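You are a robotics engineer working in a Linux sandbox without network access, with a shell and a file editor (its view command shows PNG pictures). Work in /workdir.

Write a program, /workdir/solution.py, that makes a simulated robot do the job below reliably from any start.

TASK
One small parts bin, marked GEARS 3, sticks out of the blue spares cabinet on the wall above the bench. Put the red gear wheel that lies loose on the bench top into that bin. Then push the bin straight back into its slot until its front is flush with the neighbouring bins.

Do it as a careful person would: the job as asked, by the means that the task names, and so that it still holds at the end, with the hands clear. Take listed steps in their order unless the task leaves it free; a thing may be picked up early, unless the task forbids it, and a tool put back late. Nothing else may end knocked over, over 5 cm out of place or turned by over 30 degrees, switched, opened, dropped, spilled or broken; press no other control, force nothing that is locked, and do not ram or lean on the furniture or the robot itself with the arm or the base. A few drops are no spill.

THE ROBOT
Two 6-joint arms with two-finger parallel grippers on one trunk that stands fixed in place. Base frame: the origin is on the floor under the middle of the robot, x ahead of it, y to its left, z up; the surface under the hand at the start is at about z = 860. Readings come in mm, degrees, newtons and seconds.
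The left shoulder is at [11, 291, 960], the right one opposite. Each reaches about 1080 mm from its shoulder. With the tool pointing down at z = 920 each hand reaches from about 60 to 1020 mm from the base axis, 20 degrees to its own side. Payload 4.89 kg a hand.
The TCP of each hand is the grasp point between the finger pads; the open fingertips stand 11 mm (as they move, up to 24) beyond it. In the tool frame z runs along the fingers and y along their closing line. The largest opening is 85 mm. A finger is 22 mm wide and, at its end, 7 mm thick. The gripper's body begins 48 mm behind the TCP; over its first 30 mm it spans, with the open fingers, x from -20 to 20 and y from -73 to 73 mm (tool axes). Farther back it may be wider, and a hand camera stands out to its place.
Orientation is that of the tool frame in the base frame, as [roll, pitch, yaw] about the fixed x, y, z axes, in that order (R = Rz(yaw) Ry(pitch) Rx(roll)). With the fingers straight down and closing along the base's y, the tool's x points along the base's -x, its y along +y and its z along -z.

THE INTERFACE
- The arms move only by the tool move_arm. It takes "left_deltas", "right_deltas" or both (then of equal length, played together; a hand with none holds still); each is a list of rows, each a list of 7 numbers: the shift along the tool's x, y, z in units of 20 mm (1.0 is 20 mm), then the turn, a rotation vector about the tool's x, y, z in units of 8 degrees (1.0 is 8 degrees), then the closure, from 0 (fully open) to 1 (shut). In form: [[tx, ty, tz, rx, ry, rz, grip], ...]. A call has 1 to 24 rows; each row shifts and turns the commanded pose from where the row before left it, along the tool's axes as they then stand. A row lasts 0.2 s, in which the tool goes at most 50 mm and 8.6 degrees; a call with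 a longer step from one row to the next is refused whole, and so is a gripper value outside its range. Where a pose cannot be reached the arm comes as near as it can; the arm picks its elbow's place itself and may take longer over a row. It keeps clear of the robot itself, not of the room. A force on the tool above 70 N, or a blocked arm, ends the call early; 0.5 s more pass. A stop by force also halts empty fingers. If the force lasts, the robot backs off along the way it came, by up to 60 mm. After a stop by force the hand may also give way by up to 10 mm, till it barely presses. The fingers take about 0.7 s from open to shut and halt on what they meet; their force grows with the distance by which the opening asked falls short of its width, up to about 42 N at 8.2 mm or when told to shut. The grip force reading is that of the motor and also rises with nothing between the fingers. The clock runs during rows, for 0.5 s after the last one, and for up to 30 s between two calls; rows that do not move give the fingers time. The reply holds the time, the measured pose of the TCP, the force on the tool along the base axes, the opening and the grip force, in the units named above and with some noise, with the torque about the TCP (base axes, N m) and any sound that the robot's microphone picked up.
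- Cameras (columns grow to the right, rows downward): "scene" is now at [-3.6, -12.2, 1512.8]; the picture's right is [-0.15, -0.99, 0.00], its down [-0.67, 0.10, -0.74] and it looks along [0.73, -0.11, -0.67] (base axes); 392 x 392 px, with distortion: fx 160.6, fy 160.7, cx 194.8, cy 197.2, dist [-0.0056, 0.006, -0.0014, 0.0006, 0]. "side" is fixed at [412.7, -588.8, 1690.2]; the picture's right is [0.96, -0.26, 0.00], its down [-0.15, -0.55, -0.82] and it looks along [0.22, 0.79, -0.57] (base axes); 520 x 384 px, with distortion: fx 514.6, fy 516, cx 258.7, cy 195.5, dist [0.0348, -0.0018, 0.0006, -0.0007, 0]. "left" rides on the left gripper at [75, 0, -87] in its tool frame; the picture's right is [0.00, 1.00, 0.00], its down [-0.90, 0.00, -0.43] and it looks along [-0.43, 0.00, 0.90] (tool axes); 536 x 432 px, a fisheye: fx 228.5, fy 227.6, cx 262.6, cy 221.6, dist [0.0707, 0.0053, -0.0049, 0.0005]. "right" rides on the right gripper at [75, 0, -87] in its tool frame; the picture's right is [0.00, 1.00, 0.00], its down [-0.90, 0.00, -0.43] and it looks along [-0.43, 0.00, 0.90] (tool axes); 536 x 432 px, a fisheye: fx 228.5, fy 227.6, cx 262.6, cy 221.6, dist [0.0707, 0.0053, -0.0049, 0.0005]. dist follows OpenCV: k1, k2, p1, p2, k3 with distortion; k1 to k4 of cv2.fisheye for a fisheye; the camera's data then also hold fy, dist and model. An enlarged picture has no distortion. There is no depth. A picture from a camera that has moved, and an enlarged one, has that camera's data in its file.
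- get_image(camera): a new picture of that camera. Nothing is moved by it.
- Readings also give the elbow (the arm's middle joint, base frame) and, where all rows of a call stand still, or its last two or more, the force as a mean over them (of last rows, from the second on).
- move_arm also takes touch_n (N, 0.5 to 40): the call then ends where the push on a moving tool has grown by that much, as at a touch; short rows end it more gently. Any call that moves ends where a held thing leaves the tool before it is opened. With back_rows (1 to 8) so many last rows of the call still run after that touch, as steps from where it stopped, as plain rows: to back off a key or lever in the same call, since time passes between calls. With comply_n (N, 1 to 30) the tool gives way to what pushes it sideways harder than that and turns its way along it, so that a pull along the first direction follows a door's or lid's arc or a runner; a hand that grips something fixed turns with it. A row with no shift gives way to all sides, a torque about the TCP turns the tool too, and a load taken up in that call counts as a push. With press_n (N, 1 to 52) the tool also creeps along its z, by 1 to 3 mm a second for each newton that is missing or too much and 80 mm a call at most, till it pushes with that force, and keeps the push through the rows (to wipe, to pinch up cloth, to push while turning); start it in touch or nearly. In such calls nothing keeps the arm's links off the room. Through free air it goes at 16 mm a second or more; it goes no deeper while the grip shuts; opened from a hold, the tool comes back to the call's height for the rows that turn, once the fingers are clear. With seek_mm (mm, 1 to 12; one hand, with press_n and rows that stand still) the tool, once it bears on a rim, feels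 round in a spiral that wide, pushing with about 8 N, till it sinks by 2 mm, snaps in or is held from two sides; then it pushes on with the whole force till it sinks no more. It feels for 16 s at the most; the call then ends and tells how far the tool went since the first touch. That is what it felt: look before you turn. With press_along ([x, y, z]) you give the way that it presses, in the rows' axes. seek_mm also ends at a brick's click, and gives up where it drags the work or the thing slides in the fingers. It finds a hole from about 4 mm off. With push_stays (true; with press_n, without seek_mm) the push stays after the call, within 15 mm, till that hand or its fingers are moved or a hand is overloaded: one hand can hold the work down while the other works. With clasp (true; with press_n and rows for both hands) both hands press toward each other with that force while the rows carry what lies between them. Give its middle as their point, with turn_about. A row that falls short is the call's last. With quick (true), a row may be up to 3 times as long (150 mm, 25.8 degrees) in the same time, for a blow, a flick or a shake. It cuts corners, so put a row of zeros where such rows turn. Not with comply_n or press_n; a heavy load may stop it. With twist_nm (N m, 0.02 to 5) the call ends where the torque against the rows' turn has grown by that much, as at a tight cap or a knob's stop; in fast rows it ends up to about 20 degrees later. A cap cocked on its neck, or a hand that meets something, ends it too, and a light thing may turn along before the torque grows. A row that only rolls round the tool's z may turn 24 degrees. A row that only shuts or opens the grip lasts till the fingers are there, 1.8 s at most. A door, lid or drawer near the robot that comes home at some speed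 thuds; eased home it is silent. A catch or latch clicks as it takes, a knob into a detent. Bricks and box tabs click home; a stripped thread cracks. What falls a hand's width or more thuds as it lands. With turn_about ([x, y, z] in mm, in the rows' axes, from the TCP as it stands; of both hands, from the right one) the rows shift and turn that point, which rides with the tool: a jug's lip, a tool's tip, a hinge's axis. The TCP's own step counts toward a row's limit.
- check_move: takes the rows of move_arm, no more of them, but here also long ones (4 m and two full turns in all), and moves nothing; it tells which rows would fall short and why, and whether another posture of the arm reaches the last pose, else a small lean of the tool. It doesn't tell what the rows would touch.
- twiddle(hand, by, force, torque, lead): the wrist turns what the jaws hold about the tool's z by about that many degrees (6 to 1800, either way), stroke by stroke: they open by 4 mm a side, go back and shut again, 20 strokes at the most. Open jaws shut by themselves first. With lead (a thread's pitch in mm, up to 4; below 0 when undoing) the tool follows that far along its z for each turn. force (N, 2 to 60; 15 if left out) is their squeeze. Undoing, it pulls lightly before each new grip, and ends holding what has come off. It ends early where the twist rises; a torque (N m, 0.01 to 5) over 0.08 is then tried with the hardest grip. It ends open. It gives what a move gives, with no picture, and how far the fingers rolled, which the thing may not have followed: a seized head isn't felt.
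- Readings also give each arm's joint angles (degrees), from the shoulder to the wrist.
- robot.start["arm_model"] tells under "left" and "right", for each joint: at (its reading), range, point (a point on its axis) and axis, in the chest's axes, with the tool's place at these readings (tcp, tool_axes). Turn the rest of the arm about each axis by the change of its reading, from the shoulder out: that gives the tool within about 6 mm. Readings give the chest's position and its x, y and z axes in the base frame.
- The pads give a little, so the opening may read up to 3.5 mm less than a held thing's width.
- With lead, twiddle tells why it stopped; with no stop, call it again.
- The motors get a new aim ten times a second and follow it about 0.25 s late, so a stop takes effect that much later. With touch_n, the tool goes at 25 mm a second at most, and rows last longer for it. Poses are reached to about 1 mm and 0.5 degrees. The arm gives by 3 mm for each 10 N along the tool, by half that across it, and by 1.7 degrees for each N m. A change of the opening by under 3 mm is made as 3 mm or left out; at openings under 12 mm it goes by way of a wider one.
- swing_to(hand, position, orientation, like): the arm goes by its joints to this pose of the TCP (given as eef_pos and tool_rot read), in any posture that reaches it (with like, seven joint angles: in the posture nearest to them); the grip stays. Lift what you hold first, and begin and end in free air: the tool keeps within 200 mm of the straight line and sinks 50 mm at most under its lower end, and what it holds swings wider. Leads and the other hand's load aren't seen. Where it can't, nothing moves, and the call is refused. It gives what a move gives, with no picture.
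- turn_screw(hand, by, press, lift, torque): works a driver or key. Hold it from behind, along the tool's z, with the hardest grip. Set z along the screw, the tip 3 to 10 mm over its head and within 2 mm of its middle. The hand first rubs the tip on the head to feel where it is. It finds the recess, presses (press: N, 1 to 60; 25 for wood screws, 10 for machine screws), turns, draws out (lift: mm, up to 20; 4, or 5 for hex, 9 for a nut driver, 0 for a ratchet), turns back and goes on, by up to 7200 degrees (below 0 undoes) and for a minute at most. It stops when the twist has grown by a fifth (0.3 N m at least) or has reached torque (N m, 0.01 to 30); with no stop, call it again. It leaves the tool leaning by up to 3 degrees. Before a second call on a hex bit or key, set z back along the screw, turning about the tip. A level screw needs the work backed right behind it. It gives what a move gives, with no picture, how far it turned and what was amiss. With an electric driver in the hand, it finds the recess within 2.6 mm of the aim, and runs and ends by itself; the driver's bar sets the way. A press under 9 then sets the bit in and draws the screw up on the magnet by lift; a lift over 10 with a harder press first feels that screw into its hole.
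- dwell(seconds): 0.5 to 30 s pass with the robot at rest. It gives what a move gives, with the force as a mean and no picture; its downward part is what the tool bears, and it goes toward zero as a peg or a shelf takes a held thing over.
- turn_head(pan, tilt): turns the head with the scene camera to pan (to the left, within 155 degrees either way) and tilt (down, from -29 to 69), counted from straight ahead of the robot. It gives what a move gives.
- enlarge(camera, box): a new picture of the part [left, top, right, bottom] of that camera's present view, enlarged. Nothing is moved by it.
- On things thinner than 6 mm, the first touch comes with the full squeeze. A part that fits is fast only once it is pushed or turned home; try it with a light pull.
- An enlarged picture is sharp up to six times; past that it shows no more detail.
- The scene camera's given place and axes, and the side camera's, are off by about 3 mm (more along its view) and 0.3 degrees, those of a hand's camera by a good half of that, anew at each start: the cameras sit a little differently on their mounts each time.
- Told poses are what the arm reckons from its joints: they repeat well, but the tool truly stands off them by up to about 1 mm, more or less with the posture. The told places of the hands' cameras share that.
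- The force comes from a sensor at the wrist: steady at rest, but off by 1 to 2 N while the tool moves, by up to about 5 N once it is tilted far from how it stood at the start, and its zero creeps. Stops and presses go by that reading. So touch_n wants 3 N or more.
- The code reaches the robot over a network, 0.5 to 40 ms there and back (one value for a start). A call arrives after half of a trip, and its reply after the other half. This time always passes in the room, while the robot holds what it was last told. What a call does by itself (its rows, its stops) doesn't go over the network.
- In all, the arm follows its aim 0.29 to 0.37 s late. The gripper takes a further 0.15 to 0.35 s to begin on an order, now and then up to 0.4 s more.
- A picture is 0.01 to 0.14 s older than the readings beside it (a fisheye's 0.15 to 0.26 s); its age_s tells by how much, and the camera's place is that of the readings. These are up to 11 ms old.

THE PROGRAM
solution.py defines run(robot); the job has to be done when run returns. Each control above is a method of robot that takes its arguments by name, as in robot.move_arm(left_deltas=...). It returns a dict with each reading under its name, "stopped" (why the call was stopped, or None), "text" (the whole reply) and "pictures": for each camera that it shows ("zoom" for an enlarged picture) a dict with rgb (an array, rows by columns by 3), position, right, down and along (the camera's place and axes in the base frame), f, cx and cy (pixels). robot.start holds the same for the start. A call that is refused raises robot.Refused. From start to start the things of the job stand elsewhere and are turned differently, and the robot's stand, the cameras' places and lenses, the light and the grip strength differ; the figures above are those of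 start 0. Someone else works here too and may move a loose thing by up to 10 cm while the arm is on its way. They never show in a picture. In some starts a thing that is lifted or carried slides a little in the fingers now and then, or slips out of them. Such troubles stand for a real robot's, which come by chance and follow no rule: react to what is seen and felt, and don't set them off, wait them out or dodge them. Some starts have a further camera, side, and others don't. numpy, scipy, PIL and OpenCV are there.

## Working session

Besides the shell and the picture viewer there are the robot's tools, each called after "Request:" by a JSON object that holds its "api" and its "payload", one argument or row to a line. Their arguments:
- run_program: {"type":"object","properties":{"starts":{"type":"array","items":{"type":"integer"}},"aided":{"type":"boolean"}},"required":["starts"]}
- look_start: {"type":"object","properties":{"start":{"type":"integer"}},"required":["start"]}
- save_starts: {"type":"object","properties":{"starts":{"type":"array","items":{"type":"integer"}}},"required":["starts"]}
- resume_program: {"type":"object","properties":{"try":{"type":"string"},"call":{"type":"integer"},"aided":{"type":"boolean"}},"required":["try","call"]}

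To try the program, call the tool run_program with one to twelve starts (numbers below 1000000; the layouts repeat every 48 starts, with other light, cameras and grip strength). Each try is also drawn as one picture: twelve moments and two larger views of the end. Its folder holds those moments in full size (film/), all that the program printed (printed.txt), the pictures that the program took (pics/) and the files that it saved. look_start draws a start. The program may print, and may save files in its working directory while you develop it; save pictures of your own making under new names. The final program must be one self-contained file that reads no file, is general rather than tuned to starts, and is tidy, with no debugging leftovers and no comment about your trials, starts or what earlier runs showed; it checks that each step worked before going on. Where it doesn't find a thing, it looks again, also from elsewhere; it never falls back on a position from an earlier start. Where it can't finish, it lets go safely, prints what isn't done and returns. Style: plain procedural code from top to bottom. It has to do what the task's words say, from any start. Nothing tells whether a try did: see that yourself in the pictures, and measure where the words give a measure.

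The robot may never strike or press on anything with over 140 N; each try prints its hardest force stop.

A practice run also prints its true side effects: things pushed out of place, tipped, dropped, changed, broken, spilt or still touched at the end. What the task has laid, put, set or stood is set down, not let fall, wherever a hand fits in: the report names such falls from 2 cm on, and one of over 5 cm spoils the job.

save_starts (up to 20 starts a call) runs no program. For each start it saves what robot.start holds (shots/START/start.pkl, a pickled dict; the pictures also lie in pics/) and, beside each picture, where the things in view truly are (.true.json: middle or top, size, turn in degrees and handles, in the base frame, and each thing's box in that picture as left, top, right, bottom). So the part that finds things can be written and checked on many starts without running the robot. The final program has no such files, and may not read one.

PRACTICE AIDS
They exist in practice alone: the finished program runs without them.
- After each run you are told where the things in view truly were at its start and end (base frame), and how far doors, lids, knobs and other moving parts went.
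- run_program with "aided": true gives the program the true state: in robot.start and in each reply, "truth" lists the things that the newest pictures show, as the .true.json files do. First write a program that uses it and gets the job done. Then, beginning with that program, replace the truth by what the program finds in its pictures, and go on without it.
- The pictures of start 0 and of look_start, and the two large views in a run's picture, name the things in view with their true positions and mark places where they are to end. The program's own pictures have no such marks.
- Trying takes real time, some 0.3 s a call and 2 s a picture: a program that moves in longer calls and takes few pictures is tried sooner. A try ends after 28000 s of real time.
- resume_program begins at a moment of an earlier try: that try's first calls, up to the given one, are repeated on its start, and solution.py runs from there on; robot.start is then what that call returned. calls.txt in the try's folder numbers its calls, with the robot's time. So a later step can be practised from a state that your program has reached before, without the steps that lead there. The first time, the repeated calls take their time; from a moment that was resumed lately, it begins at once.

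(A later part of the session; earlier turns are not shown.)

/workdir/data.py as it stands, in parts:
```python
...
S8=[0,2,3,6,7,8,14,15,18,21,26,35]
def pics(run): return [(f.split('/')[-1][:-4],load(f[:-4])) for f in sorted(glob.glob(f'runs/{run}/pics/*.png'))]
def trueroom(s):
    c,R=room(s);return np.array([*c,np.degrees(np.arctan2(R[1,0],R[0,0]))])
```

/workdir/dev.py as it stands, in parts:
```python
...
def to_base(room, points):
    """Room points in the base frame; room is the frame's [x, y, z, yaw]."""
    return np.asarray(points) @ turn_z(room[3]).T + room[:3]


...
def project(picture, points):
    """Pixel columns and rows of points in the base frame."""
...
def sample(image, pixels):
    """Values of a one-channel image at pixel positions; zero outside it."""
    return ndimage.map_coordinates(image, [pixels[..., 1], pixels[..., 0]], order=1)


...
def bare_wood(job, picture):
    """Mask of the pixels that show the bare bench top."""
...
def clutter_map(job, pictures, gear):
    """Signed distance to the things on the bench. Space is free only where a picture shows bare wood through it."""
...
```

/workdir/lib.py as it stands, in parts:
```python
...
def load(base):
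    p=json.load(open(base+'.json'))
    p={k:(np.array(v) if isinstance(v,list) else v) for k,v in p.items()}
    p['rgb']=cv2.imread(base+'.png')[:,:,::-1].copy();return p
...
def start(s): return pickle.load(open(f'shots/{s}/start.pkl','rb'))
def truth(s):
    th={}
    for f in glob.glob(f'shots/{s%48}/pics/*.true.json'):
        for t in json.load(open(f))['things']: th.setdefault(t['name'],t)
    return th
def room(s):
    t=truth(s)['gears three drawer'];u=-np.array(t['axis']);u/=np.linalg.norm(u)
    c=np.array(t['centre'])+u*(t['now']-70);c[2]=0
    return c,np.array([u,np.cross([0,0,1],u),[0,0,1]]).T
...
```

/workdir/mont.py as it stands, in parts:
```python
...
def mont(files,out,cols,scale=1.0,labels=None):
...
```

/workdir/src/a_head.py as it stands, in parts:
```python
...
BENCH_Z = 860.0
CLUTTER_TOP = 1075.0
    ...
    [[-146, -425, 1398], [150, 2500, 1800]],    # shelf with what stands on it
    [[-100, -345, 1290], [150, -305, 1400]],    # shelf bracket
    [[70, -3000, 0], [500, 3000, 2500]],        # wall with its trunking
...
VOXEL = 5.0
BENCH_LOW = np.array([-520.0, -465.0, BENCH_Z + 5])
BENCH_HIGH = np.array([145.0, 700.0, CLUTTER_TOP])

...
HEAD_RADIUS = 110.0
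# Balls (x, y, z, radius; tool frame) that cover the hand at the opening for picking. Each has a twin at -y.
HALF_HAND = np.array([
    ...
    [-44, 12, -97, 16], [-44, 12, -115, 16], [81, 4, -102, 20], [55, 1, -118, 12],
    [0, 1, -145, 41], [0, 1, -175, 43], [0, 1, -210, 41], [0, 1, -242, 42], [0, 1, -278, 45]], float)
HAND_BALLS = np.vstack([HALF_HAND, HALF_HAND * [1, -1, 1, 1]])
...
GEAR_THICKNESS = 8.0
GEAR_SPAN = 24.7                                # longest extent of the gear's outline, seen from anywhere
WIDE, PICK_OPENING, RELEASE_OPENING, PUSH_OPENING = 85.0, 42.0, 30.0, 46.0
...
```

```bash
cd /workdir; cat src/c_cabinet.py src/d_gear.py src/z_collect.py; cat lib.py data.py mont.py
```

```text
# ---------------------------------------------------------------- the cabinet

def blueness(picture, blur):
    red, green, blue = cv2.split(cv2.GaussianBlur(picture["rgb"].astype(np.float32), (0, 0), 0.6))
    return cv2.GaussianBlur(np.clip((blue - np.maximum(red, green)) / (blue + 25), -0.12, 0.35), (0, 0), blur)


def grid_points(per_cell):
    """Points on the cabinet's upright and level bars, each set with the way across its bars."""
    def along(bars):
        return (bars[:-1, None] + np.diff(bars)[:, None] * (np.arange(per_cell) + 1) / (per_cell + 1)).ravel()

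    upright = np.array([[BAR_X, y, z] for y in BAR_Y for z in along(BAR_Z)])
    level = np.array([[BAR_X, y, z] for z in BAR_Z for y in along(BAR_Y)])
    return (upright, np.array([0, 1.0, 0])), (level, np.array([0, 0, 1.0]))


def grid_score(picture, blue, rooms, per_cell, aside):
    """For each room frame, by how much the bars are bluer than what lies to both sides of them."""
    cos, sin = np.cos(np.radians(rooms[:, 3:])), np.sin(np.radians(rooms[:, 3:]))

    def seen(points):
        x, y, z = points.T
        places = np.stack([cos * x - sin * y, sin * x + cos * y, z + 0 * cos], -1) + rooms[:, None, :3]
        return sample(blue, project(picture, places))

    return sum((seen(bars) - np.maximum(seen(bars + aside * way), seen(bars - aside * way))).mean(1)
               for bars, way in grid_points(per_cell)) / 2


def fit_grid(picture, room, blurs, free_height):
    """Refine a room frame on ever sharper copies of the picture (blurs in mm). Gives it with its score."""
    scale = np.array([6.0, 6.0, 6.0 * free_height, 2.0])
    pixels_per_mm = picture["f"] / np.linalg.norm(to_base(room, [0, 0, BAR_Z[2]]) - picture["position"])
    for blur in blurs:
        blue = blueness(picture, blur * pixels_per_mm)
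        best = optimize.minimize(lambda change: -grid_score(picture, blue, (room + change * scale)[None], 5, 14)[0],
                                 np.zeros(4), method="Nelder-Mead",
                                 options={"initial_simplex": np.eye(5, 4, -1), "xatol": 0.02, "fatol": 1e-5})
        room = room + best.x * scale
    return room, -best.fun


def search_grid(picture):
    """The room frame that best explains a head camera's picture, with its score."""
    rows, columns = picture["rgb"].shape[:2]
    blue = blueness(picture, 2.5)
    middles = np.mgrid[0:columns:4, 0:rows:4].reshape(2, -1).T
    around = sample(blueness(picture, 25), middles)
    lines = sight_lines(picture, middles[around >= np.percentile(around, 85)])
    lines = lines[lines[:, 2] < -0.15]
    if len(lines) == 0:
        return None, 0.0
    spots = picture["position"] + lines * (BAR_Z[2] - picture["position"][2]) / lines[:, 2:]
    starts = []
    for yaw in range(-72, 73, 6):
        rooms = np.column_stack([spots[:, :2], 0 * spots[:, 0], np.degrees(np.arctan2(spots[:, 1], spots[:, 0])) + yaw])
        scores = grid_score(picture, blue, rooms, 1, 24)
        starts += [(scores[i], rooms[i]) for i in np.argsort(scores)[-4:]]
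    starts.sort(key=lambda start: -start[0])
    return max((fit_grid(picture, room, (4, 2), False) for _, room in starts[:8]), key=lambda fit: fit[1])


def bin_protrusion(job, picture):
    """How far the bin's front stands before its neighbours', from where its label's GEARS matches theirs."""
    grey = cv2.GaussianBlur(picture["rgb"].astype(np.float32).mean(2), (0, 0), 0.8)

    def word(x, y, margin=0.0):
        across, high = np.meshgrid(y + np.arange(-17 - margin, 29 + margin, 0.5), LABEL_Z + np.arange(-5, 5.5, 0.5))
        points = to_base(job.room, np.stack([x + 0 * high, across, high], -1))
        return sample(grey, project(picture, points))

    pitch = BAR_Y[1] - BAR_Y[0]
    depths = np.arange(-10, 125, 0.5)
    neighbours = word(0, pitch), word(0, -pitch)
    match = [np.mean([cv2.matchTemplate(word(-depth, 0, 4), neighbour, cv2.TM_CCOEFF_NORMED).max()
                      for neighbour in neighbours]) for depth in depths]
    return depths[np.argmax(match)], max(match)


# ---------------------------------------------------------------- the gear and what stands round it

def colour_ratios(picture):
    """Logarithms of red over green and of green over blue, which hardly change with the light's strength."""
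    red, green, blue = cv2.split(cv2.GaussianBlur(picture["rgb"].astype(np.float32), (0, 0), 0.8) + 3)
    return np.log(red / green) * (red > 24), np.log(green / blue)


def red_mask(picture, least=0.75):
    redness, yellowness = colour_ratios(picture)
    return ((redness > least) & (yellowness < 0.5)).astype(np.uint8)


def toothedness(outline):
    """Depth of the gear's tooth pattern in a flat outline, as a share of its radius."""
    moments = cv2.moments(outline.astype(np.float32))
    middle = np.array([moments["m10"], moments["m01"]]) / moments["m00"]
    spread, ways = np.linalg.eigh([[moments["mu20"], moments["mu11"]], [moments["mu11"], moments["mu02"]]])
    x, y = ((outline - middle) @ ways / np.sqrt(np.abs(spread))).T
    angles = np.linspace(-np.pi, np.pi, 180, endpoint=False)
    waves = np.abs(np.fft.rfft(np.interp(angles, np.arctan2(y, x), np.hypot(x, y), period=2 * np.pi)))
    return 2 * (waves[GEAR_TEETH] - waves[3:GEAR_TEETH - 2].max()) / waves[0]


def red_patches(job, picture, least=0.75):
    """Red patches of a picture, each placed at the distance at which it would be as large as the gear."""
    rows, columns = picture["rgb"].shape[:2]
    eye = to_room(job.room, picture["position"])
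    patches = []
    for outline in cv2.findContours(red_mask(picture, least), cv2.RETR_EXTERNAL, cv2.CHAIN_APPROX_NONE)[0]:
        pixels = outline[:, 0]
        if cv2.contourArea(outline) < 6 or pixels.min() == 0 or (pixels.max(0) >= [columns - 1, rows - 1]).any():
            continue
        lines = sight_lines(picture, pixels) @ turn_z(job.room[3])
        frame = np.linalg.svd(lines, full_matrices=False)[2]
        flat = (1000 * lines @ frame[1:].T).astype(np.float32)
        hull = cv2.convexHull(flat)
        moments = cv2.moments(hull)
        middle = np.array([moments["m10"], moments["m01"]]) / moments["m00"] / 1000
        line = frame[0] * np.sign(frame[0] @ lines[0]) + middle @ frame[1:]
        span = np.linalg.norm(hull - hull[:, 0], axis=-1).max() / 1000 + 0.5 / picture["f"]
        if line[2] > -0.2:
            continue
        reach, to_bench = GEAR_SPAN / span, (BENCH_Z + GEAR_THICKNESS / 2 - eye[2]) / line[2]
        patches.append(SimpleNamespace(
            pixel=pixels.mean(0), width=np.ptp(pixels, axis=0).max(), size=to_bench / reach,
            place=eye + line * reach, on_bench=eye + line * to_bench,
            solid=cv2.contourArea(flat) / moments["m00"], teeth=toothedness(flat)))
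    return patches


def bare_wood(job, picture):
    """Mask of the pixels that show the bare bench top."""
    redness, yellowness = colour_ratios(picture)
    x, y = np.mgrid[BENCH_LOW[0]:BENCH_HIGH[0]:15, BENCH_LOW[1]:BENCH_HIGH[1]:15]
    pixels = project(picture, to_base(job.room, np.stack([x, y, BENCH_Z + 0 * x], -1)))
    reds, yellows = sample(redness, pixels), sample(yellowness, pixels)
    wood = (reds > 0.12) & (reds < 0.55) & (yellows > 0.25) & (yellows < 0.85)
    if wood.sum() < 100:
        return np.zeros(redness.shape, np.float32)
    redness, yellowness = redness - np.median(reds[wood]), yellowness - np.median(yellows[wood])
    mask = ((redness > -0.06) & (redness < 0.2) & (yellowness > -0.12) & (yellowness < 0.17)).astype(np.uint8)
    mask = cv2.morphologyEx(cv2.medianBlur(mask, 3), cv2.MORPH_OPEN, np.ones((5, 5), np.uint8))
    return mask.astype(np.float32)


def clutter_map(job, pictures, gear):
    """Signed distance to the things on the bench. Space is free only where a picture shows bare wood through it."""
    cells = np.stack(np.meshgrid(*(np.arange(low, high + 1, VOXEL) for low, high in zip(BENCH_LOW, BENCH_HIGH)),
                                 indexing="ij"), -1)
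    taken = (np.linalg.norm(cells[..., :2] - gear[:2], axis=-1) > GEAR_SPAN * 0.8) | (cells[..., 2] > gear[2] + 50)
    for picture in pictures:
        taken[taken] = sample(bare_wood(job, picture), project(picture, to_base(job.room, cells[taken]))) < 0.9
    taken = ndimage.binary_opening(taken, np.ones((2, 2, 1), bool))
    outside, inside = ndimage.distance_transform_edt(~taken), ndimage.distance_transform_edt(taken)
    return VOXEL * (outside - inside)

def run(robot):
    T={t['name']:t for t in robot.start['truth'] if t['name']!='gear wheel' or t['centre'][2]<1000}
    t=T['gears three drawer'];u=-np.array(t['axis']);u/=np.linalg.norm(u);c=np.array(t['centre'])+30*u
    room=np.array([c[0],c[1],0,np.degrees(np.arctan2(u[1],u[0]))])
    job=SimpleNamespace(robot=robot,reading=robot.start,room=room,opening={h:85. for h in HANDS})
    G=np.array(T['gear wheel']['centre']);g=to_room(room,G)
    robot.turn_head(pan=0,tilt=22)
    s=robot.start['pictures']['scene']
    enlarged(job,'scene',(s['cx'],s['cy']),s['f']*0.55)
    for h in HANDS: enlarged(job,h,project(robot.start['pictures'][h],G),36)
    for h in HANDS: park(job,h)
    enlarged(job,'scene',(s['cx'],s['cy']),s['f']*0.55)
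    h='left' if G[1]>0 else 'right'
    print(travel(job,h,pose(-240,0,1290,0,60)),job.reading[h+'_joint angles'])
    p=photo(job,h)
    enlarged(job,h,project(p,to_base(room,[0,0,1190])),145)
    enlarged(job,h,project(p,to_base(room,[0,0,1160])),80)
    for dx,dy,yaw in ((130,-150,80),(-80,-180,0),(-190,0,0),(-80,180,0),(130,150,-80),(0,0,0)):
        tip=g+[dx,dy,0]+turn_z(yaw)@[75,0,0]
        ok=travel(job,h,pose(min(tip[0],-240),tip[1],TRAVEL_Z,yaw))
        print(dx,dy,ok,job.reading['stopped'],end=';')
        if ok: p=photo(job,h)
    enlarged(job,h,project(p,G),36)
import numpy as np, cv2, pickle, json, glob
from mont import mont
def project(pic,P):
    d=np.asarray(P,float)-pic['position']
    x,y,z=d@pic['right'],d@pic['down'],d@pic['along']
    m=pic.get('model')
    if m=='fisheye':
        r=np.hypot(x,y)+1e-9;t=np.arctan2(r,z);k=pic['dist']
        s=t*(1+k[0]*t**2+k[1]*t**4+k[2]*t**6+k[3]*t**8)/r
        a,b=x*s,y*s
    else:
        z=np.maximum(z,1e-3);a,b=x/z,y/z
        if m=='radial':
            k1,k2,p1,p2,k3=pic['dist'];r2=a*a+b*b;s=1+k1*r2+k2*r2**2+k3*r2**3
            a,b=a*s+2*p1*a*b+p2*(r2+2*a*a),b*s+p1*(r2+2*b*b)+2*p2*a*b
    return np.stack([pic['f']*a+pic['cx'],pic.get('fy',pic['f'])*b+pic['cy']],-1)
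def ray(pic,u,v):
    K=np.array([[pic['f'],0,pic['cx']],[0,pic.get('fy',pic['f']),pic['cy']],[0,0,1]]);p=np.array([[[u,v]]],float)
    m=pic.get('model')
    if m=='fisheye': a,b=cv2.fisheye.undistortPoints(p,K,np.array(pic['dist']))[0,0]
    else: a,b=cv2.undistortPoints(p,K,np.array(pic.get('dist',[0,0,0,0.])))[0,0]
    d=a*pic['right']+b*pic['down']+pic['along'];return d/np.linalg.norm(d)
def tri(obs):
    A=np.zeros((3,3));b=np.zeros(3)
    for p,u,v in obs:
        d=ray(p,u,v);M=np.eye(3)-np.outer(d,d);A+=M;b+=M@p['position']
    X=np.linalg.solve(A,b)
    return X.round(1),[np.round(project(p,X)-(u,v),1) for p,u,v in obs]
def load(base):
    p=json.load(open(base+'.json'))
    p={k:(np.array(v) if isinstance(v,list) else v) for k,v in p.items()}
    p['rgb']=cv2.imread(base+'.png')[:,:,::-1].copy();return p
def sample(pic,P):
    uv=project(pic,P).astype(np.float32)
    return cv2.remap(pic['rgb'],uv[...,0],uv[...,1],cv2.INTER_CUBIC)
def start(s): return pickle.load(open(f'shots/{s}/start.pkl','rb'))
def truth(s):
    th={}
    for f in glob.glob(f'shots/{s%48}/pics/*.true.json'):
        for t in json.load(open(f))['things']: th.setdefault(t['name'],t)
    return th
def room(s):
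    t=truth(s)['gears three drawer'];u=-np.array(t['axis']);u/=np.linalg.norm(u)
    c=np.array(t['centre'])+u*(t['now']-70);c[2]=0
    return c,np.array([u,np.cross([0,0,1],u),[0,0,1]]).T
def toroom(p,s):
    c,R=room(s);p=dict(p);p['position']=R.T@(p['position']-c)
    for k in('right','down','along'):p[k]=R.T@p[k]
    return p
def grid(im,a0,b0,da,db,step):
    im=im.copy();h,w=im.shape[:2]
    for a in np.arange(np.ceil(min(a0,a0+da*w)/step)*step,max(a0,a0+da*w),step):
        x=int(round((a-a0)/da));cv2.line(im,(x,0),(x,8),(0,255,255),1);cv2.putText(im,'%d'%a,(x-10,20),0,0.35,(0,255,255),1)
        for b in np.arange(np.ceil(min(b0,b0+db*h)/step)*step,max(b0,b0+db*h),step):
            y=int(round((b-b0)/db));cv2.circle(im,(x,y),1,(0,0,255),-1)
    for b in np.arange(np.ceil(min(b0,b0+db*h)/step)*step,max(b0,b0+db*h),step):
        y=int(round((b-b0)/db));cv2.putText(im,'%d'%b,(0,y+4),0,0.35,(0,255,255),1)
    return im
from lib import *
S8=[0,2,3,6,7,8,14,15,18,21,26,35]
def pics(run): return [(f.split('/')[-1][:-4],load(f[:-4])) for f in sorted(glob.glob(f'runs/{run}/pics/*.png'))]
def trueroom(s):
    c,R=room(s);return np.array([*c,np.degrees(np.arctan2(R[1,0],R[0,0]))])
import sys,cv2,numpy as np
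def mont(files,out,cols,scale=1.0,labels=None):
    ims=[cv2.imread(f) if isinstance(f,str) else f for f in files]
    h=max(i.shape[0] for i in ims);w=max(i.shape[1] for i in ims)
    rows=(len(ims)+cols-1)//cols
    M=np.zeros((rows*h,cols*w,3),np.uint8)
    for k,i in enumerate(ims):
        i=i.copy()
        if labels: cv2.putText(i,str(labels[k]),(5,20),0,0.6,(0,255,255),2)
        M[k//cols*h:k//cols*h+i.shape[0],k%cols*w:k%cols*w+i.shape[1]]=i
    if scale!=1: M=cv2.resize(M,None,fx=scale,fy=scale,interpolation=cv2.INTER_AREA if scale<1 else cv2.INTER_CUBIC)
    cv2.imwrite(out,M)
if __name__=='__main__':
    S=[1,3,6,7,8,12,14,15,30]
    for c in ['side','scene','right']:
        mont([f'shots/{s}/pics/000_{c}.png' for s in S],f'my/m_{c}.png',3,1,S)
```

```bash
cd /workdir; python3 -c "
from lib import *
mont([f'shots/{s}/pics/000_{c}.png' for s in (0,30) for c in ('scene','left','right')],'my/re1.png',3,1,[f'{s} {c}' for s in (0,30) for c in ('scene','left','right')])
for s in range(36):
    T=truth(s);c,R=room(s);st=start(s)
    def r(p): return np.round(R.T@(np.array(p)-c)).astype(int).tolist()
    g=[t for f in glob.glob(f'shots/{s}/pics/*.true.json') for t in json.load(open(f))['things'] if t['name']=='gear wheel' and t['centre'][2]<1000]
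    car=[t for n,t in T.items() if 'carousel' in n]
    print(s,c[:2].round(),'gear',r(g[0]['centre']) if g else None,'car',r(car[0]['centre']) if car else None,'L',r(st['left_eef_pos']),'R',r(st['right_eef_pos']),'side' in st['pictures'])
print([(n,t.get('size')) for n,t in truth(0).items()])
"; ls runs
```

```text
0 [786.  70.] gear [-92, 15, 864] car [-345, 110, 995] L [-435, 96, 1371] R [-409, -161, 1392] True
1 [836. 120.] gear [-476, -193, 864] car [-337, 110, 995] L [-491, 58, 1396] R [-459, -210, 1371] True
2 [836.  20.] gear [-345, -234, 864] car [-386, 47, 995] L [-482, 139, 1371] R [-488, -191, 1398] True
3 [ 888. -152.] gear [-306, -136, 864] car None L [-517, -200, 1371] R [-353, -453, 1371] True
4 [836. 170.] gear [-447, -52, 864] car [-347, 110, 995] L [-458, 117, 1370] R [-460, -266, 1408] True
5 [886. 120.] gear [-402, -131, 864] car [-386, 74, 995] L [-548, 71, 1402] R [-504, -192, 1371] True
6 [786. 120.] gear [-470, -102, 864] car [-386, 163, 995] L [-438, 52, 1405] R [-274, -402, 1230] True
7 [958. -11.] gear [-342, -238, 864] car None L [-534, -312, 1393] R [-328, -517, 1371] True
8 [986. -30.] gear [-364, -175, 864] car [-455, 110, 995] L [-607, 113, 1411] R [-661, -182, 1401] True
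9 [836. 120.] gear [-323, -236, 864] car [-386, 80, 995] L [-479, 32, 1371] R [-466, -235, 1372] True
10 [886. 170.] gear [-362, -190, 864] car [-444, 110, 995] L [-558, 37, 1371] R [-503, -235, 1371] True
11 [836.  20.] gear [-390, -8, 864] car [-386, 162, 995] L [-472, 115, 1408] R [-490, -194, 1396] True
12 [986. -30.] gear [-476, 46, 864] car None L [-614, 141, 1406] R [-647, -159, 1371] True
13 [886. 170.] gear [-301, -124, 864] car None L [-558, 36, 1400] R [-517, -292, 1371] True
14 [836. 170.] gear [-427, 41, 864] car [-339, 110, 995] L [-509, 39, 1370] R [-451, -224, 1371] True
15 [836.  70.] gear [-294, 55, 864] car [-386, 59, 995] L [-484, 94, 1371] R [-468, -195, 1399] True
16 [836. 120.] gear [-491, -208, 864] car [-327, 110, 995] L [-486, 47, 1371] R [-465, -235, 1370] True
17 [886. 120.] gear [-443, -115, 864] car [-341, 110, 995] L [-537, 50, 1371] R [-514, -231, 1372] True
18 [886. 120.] gear [-357, -119, 864] car None L [-550, 73, 1408] R [-507, -201, 1398] True
19 [836.  20.] gear [-273, -178, 864] car [-386, -1, 995] L [-467, 99, 1414] R [-483, -181, 1371] True
20 [886.  70.] gear [-261, -154, 864] car [-386, 74, 995] L [-528, 81, 1396] R [-537, -239, 1371] True
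21 [836. 120.] gear [-493, -236, 864] car [-386, 56, 995] L [-511, 94, 1371] R [-458, -210, 1411] True
22 [936.  20.] gear [-348, -60, 864] car [-430, 110, 995] L [-596, 167, 1395] R [-590, -196, 1371] True
23 [886.  70.] gear [-466, -71, 864] car None L [-535, 95, 1402] R [-524, -211, 1371] True
24 [836. 120.] gear [-443, -195, 864] car [-335, 110, 995] L [-513, 95, 1403] R [-464, -229, 1371] True
25 [936. 120.] gear [-466, -329, 864] car None L [-593, 62, 1403] R [-564, -232, 1405] True
26 [836.  70.] gear [-444, 79, 864] car [-325, 110, 995] L [-518, 152, 1371] R [-454, -142, 1399] True
27 [886.  70.] gear [-306, -108, 864] car [-331, 110, 995] L [-535, 95, 1370] R [-514, -183, 1372] True
28 [936.  20.] gear [-315, -145, 864] car [-386, 26, 995] L [-574, 118, 1371] R [-588, -191, 1371] True
29 [836. 120.] gear [-260, -38, 864] car [-386, 49, 995] L [-514, 97, 1371] R [-460, -216, 1372] True
30 [786. 120.] gear [-337, 7, 864] car [-452, 17, 1037] L [-445, 78, 999] R [-460, -406, 964] True
31 [836. 120.] gear [-245, -173, 864] car [-418, 110, 995] L [-494, 62, 1371] R [-468, -245, 1371] True
32 [836. 120.] gear [-448, -344, 864] car [-386, 11, 995] L [-476, 24, 1371] R [-476, -265, 1371] True
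33 [836. 120.] gear [-294, -111, 864] car [-416, 110, 995] L [-499, 73, 1413] R [-465, -232, 1371] True
34 [936.  20.] gear [-408, -84, 864] car [-350, 110, 995] L [-582, 138, 1371] R [-589, -194, 1393] True
35 [886.  70.] gear [-248, -52, 864] car [-386, 152, 995] L [-535, 96, 1406] R [-528, -221, 1391] True
[('gear wheel', [24.0, 24.0, 8.0]), ('gears three drawer', None), ('toy carousel top', None), ('toy carousel battery lid', None)]
003_start30
004_start0
005_start8
006_start8
007_start17
007_start18
007_start5
008_start0
008_start14
008_start15
008_start18
008_start2
008_start21
008_start26
008_start3
008_start35
008_start6
008_start7
008_start8
```

View /workdir/my/re1.png

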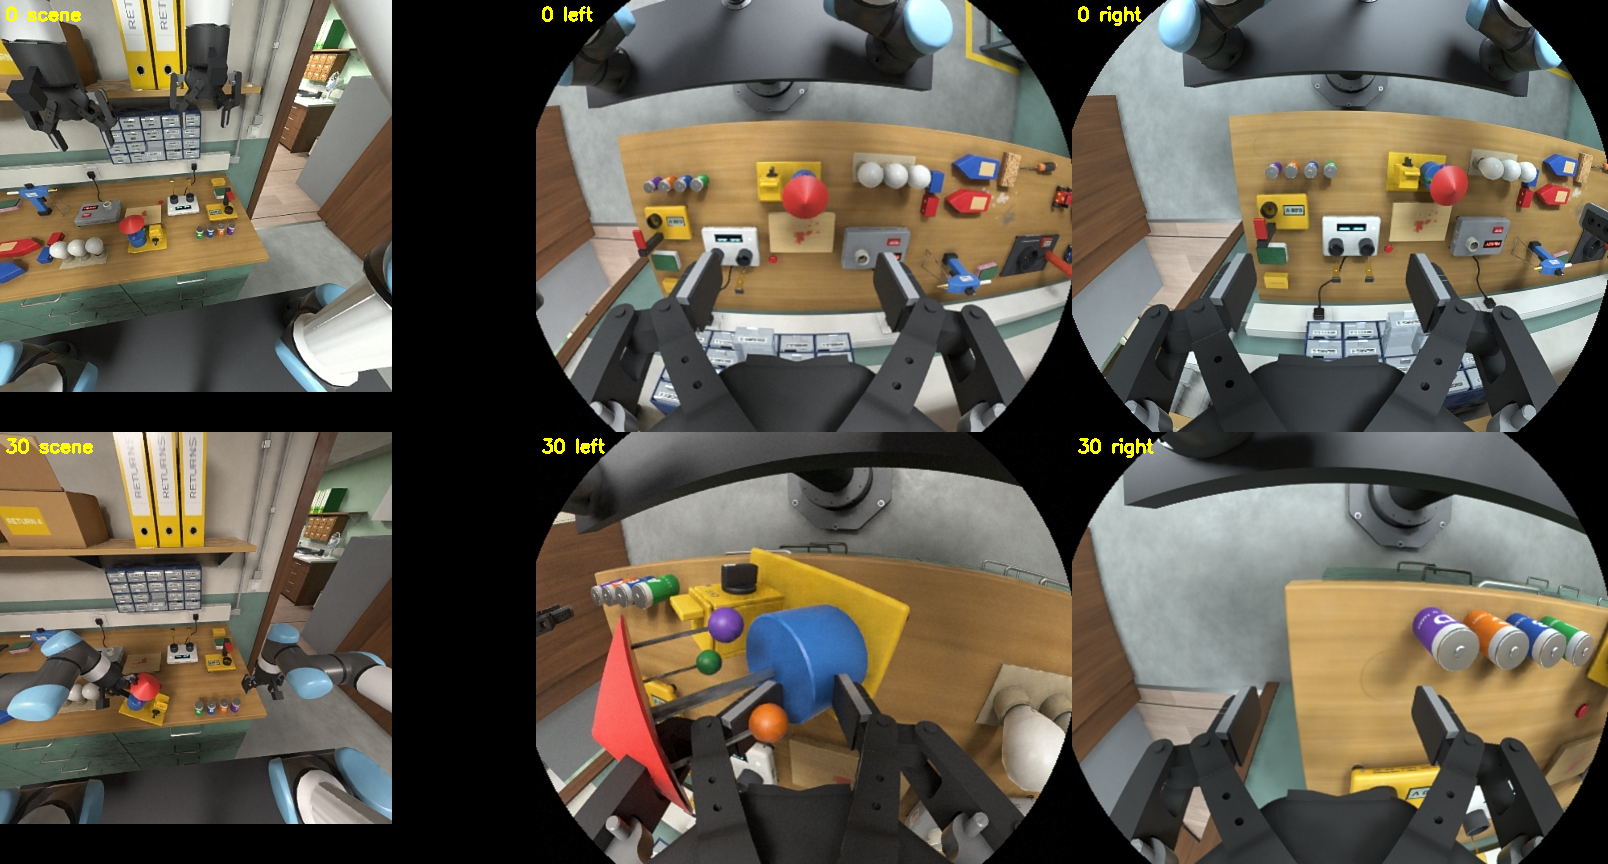

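```bash
cd /workdir; ls runs/007_start5/pics runs/007_start17/pics | grep png; python3 -c "
from lib import *
f=sorted(glob.glob('runs/007_start5/pics/*.png'))+sorted(glob.glob('runs/007_start17/pics/*.png'))
f=[x for x in f if '000_' not in x]
mont(f,'my/re2.png',4,0.8,[x.split('/')[1][-2:]+' '+x.split('/')[-1] for x in f])
for s in (0,5,17):
  c,R=room(s)
  print(s,{(tuple(np.round(R.T@(np.array(t['centre'])-c)).tolist()),str(t.get('size'))) for f in glob.glob(f'shots/{s}/pics/*.true.json') for t in json.load(open(f))['things'] if t['name']=='gear wheel'})
"
```

```text
000_left.png
000_right.png
000_scene.png
000_side.png
005_right.png
010_right.png
013_right.png
016_right.png
017_zoom.png
020_right.png
024_right.png
025_zoom.png
028_right.png
030_right.png
031_zoom.png
034_right.png
037_right.png
040_right.png
046_right.png
047_zoom.png
051_right.png
052_zoom.png
000_left.png
000_right.png
000_scene.png
000_side.png
005_right.png
010_right.png
013_right.png
016_right.png
017_zoom.png
020_right.png
023_right.png
024_zoom.png
028_right.png
030_right.png
031_zoom.png
034_right.png
037_right.png
040_right.png
046_right.png
047_zoom.png
051_right.png
052_zoom.png
0 {((-92.0, 15.0, 864.0), '[24.0, 24.0, 8.0]')}
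5 {((-402.0, -131.0, 864.0), '[24.0, 24.0, 8.0]')}
17 {((-443.0, -115.0, 864.0), '[24.0, 24.0, 8.0]')}
```

View /workdir/my/re2.png

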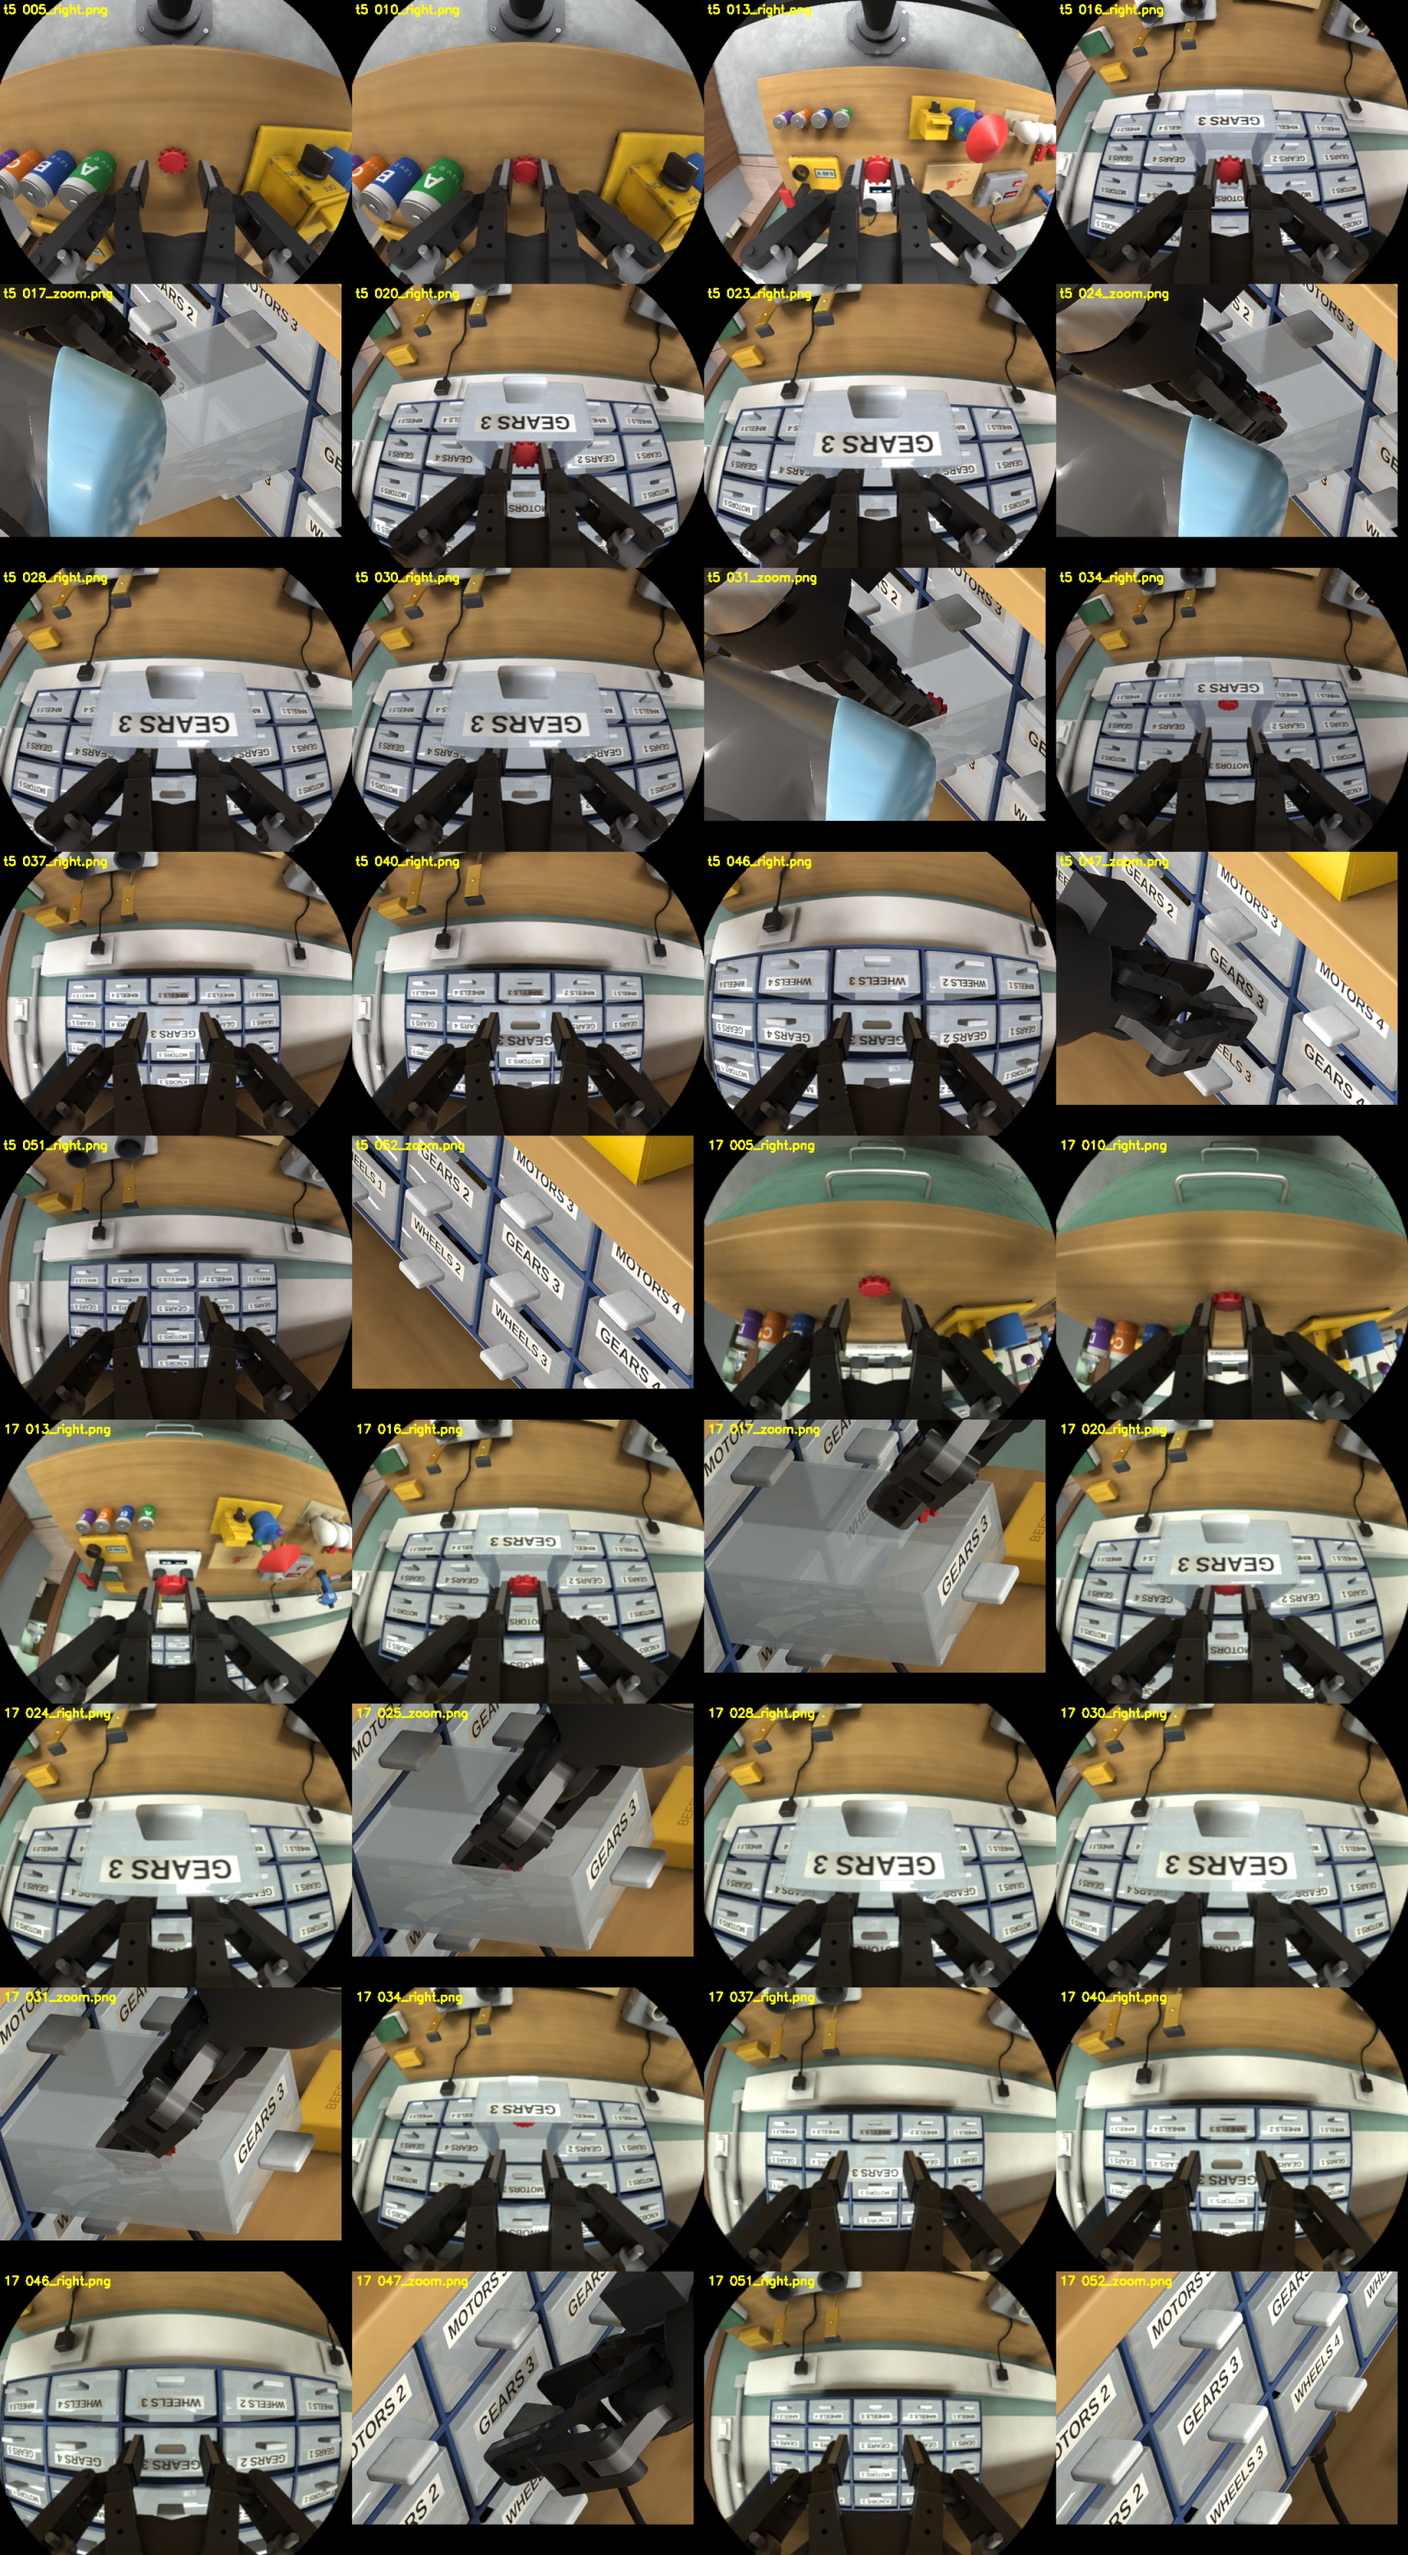

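```bash
cd /workdir; python3 - <<'E'
import re
a=open('src/a_head.py').read()
a=a.replace("GEAR_SPAN = 24.7 ","GEAR_SPAN = 29.1 ")
a=a.replace("[[-100, -345, 1290], [150, -305, 1400]],","[[-100, -355, 1275], [150, -320, 1400]],")
a=a.replace("BENCH_LOW = np.array([-520.0, -465.0, BENCH_Z + 5])","BENCH_LOW = np.array([-495.0, -440.0, BENCH_Z + 5])")
a=a.replace("BENCH_HIGH = np.array([145.0, 700.0, CLUTTER_TOP])","BENCH_HIGH = np.array([70.0, 700.0, CLUTTER_TOP])")
a=a.replace("""    [0, 1, -145, 41],""","""    [15, 1, -8, 11], [30, 1, -37, 9], [45, 1, -65, 7],
    [0, 1, -145, 41],""")
a=a.replace("that cover the hand at the opening for picking. Each has a twin at -y.","over the hand, opened for picking, and over its camera's line of sight.\n# Each has a twin at -y.")
open('src/a_head.py','w').write(a)
d=open('src/d_gear.py').read()
i=d.index('def clutter_map')
d=d[:i]+'''def clutter_map(job, pictures, gear):
    """Signed distance to the things on the bench.

    Space is free where a picture shows bare wood through it, and where nothing could stand for want of a foot.
    """
    cells = np.stack(np.meshgrid(*(np.arange(low, high + 1, VOXEL) for low, high in zip(BENCH_LOW, BENCH_HIGH)),
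                                 indexing="ij"), -1)
    taken = (np.linalg.norm(cells[..., :2] - gear[:2], axis=-1) > GEAR_SPAN * 0.7) | (cells[..., 2] > gear[2] + 50)
    for picture in pictures:
        taken[taken] = sample(bare_wood(job, picture), project(picture, to_base(job.room, cells[taken]))) < 0.9
    taken = ndimage.binary_opening(taken, np.ones((2, 2, 1), bool))
    feet = ndimage.binary_opening(taken[:, :, 2:10].any(2), np.ones((4, 4), bool))
    taken[:, :, 10:] &= ndimage.binary_dilation(feet, iterations=5)[..., None]
    parts, _ = ndimage.label(ndimage.binary_dilation(taken, np.ones((1, 1, 3), bool)))
    taken &= np.isin(parts, parts[:, :, :6])
    outside, inside = ndimage.distance_transform_edt(~taken), ndimage.distance_transform_edt(taken)
    return VOXEL * (outside - inside)
'''
open('src/d_gear.py','w').write(d)
E
cat src/a_head.py src/b_geom.py src/c_cabinet.py src/d_gear.py > dev.py
cat > t_map.py <<'E'
from data import *
import dev,time
from types import SimpleNamespace
def gear_true(s):
    c,R=room(s);return R.T@(np.array(truth(s)['gear wheel']['centre'])-c)
def show(clutter,g,job,pic,half=200):
    taken=clutter<0
    h=(taken*(np.arange(taken.shape[2])*5+5)).max(2)
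    im=cv2.applyColorMap(np.clip(h*255/215,0,255).astype(np.uint8),cv2.COLORMAP_JET);im[h==0]=255
    X,Y=np.meshgrid(g[0]+np.arange(half,-half,-1.),g[1]+np.arange(half,-half,-1.),indexing='ij')
    i=np.round((X-dev.BENCH_LOW[0])/5).astype(int);j=np.round((Y-dev.BENCH_LOW[1])/5).astype(int)
    ok=(i>=0)&(j>=0)&(i<h.shape[0])&(j<h.shape[1])
    out=np.full(X.shape+(3,),200,np.uint8);out[ok]=im[i[ok],j[ok]]
    cv2.circle(out,(half,half),14,(0,0,0),1)
    return out
if __name__=='__main__':
    ims=[];L=[]
    for s in S8:
        if s==3: continue
        P=pics(f'008_start{s}');job=SimpleNamespace(room=trueroom(s))
        z=[i for i,(n,p) in enumerate(P) if 'zoom' in n]
        ring=[p for n,p in P[z[5]+1:z[6]]]
        g=gear_true(s);t=time.time();m=dev.clutter_map(job,ring,g)
        np.save(f'my/clutter{s}.npy',m.astype(np.float32))
        ims.append(show(m,g,job,ring[-1]));L.append(s);print(s,len(ring),round(time.time()-t,2))
    mont(ims,'my/maps2.png',4,0.9,L)
E
python3 t_map.py
```

```text
0 6 0.96
2 6 0.78
6 5 0.79
7 6 0.8
8 6 0.83
14 6 0.77
15 6 0.69
18 6 0.76
21 6 0.75
26 6 0.72
35 5 0.66
```

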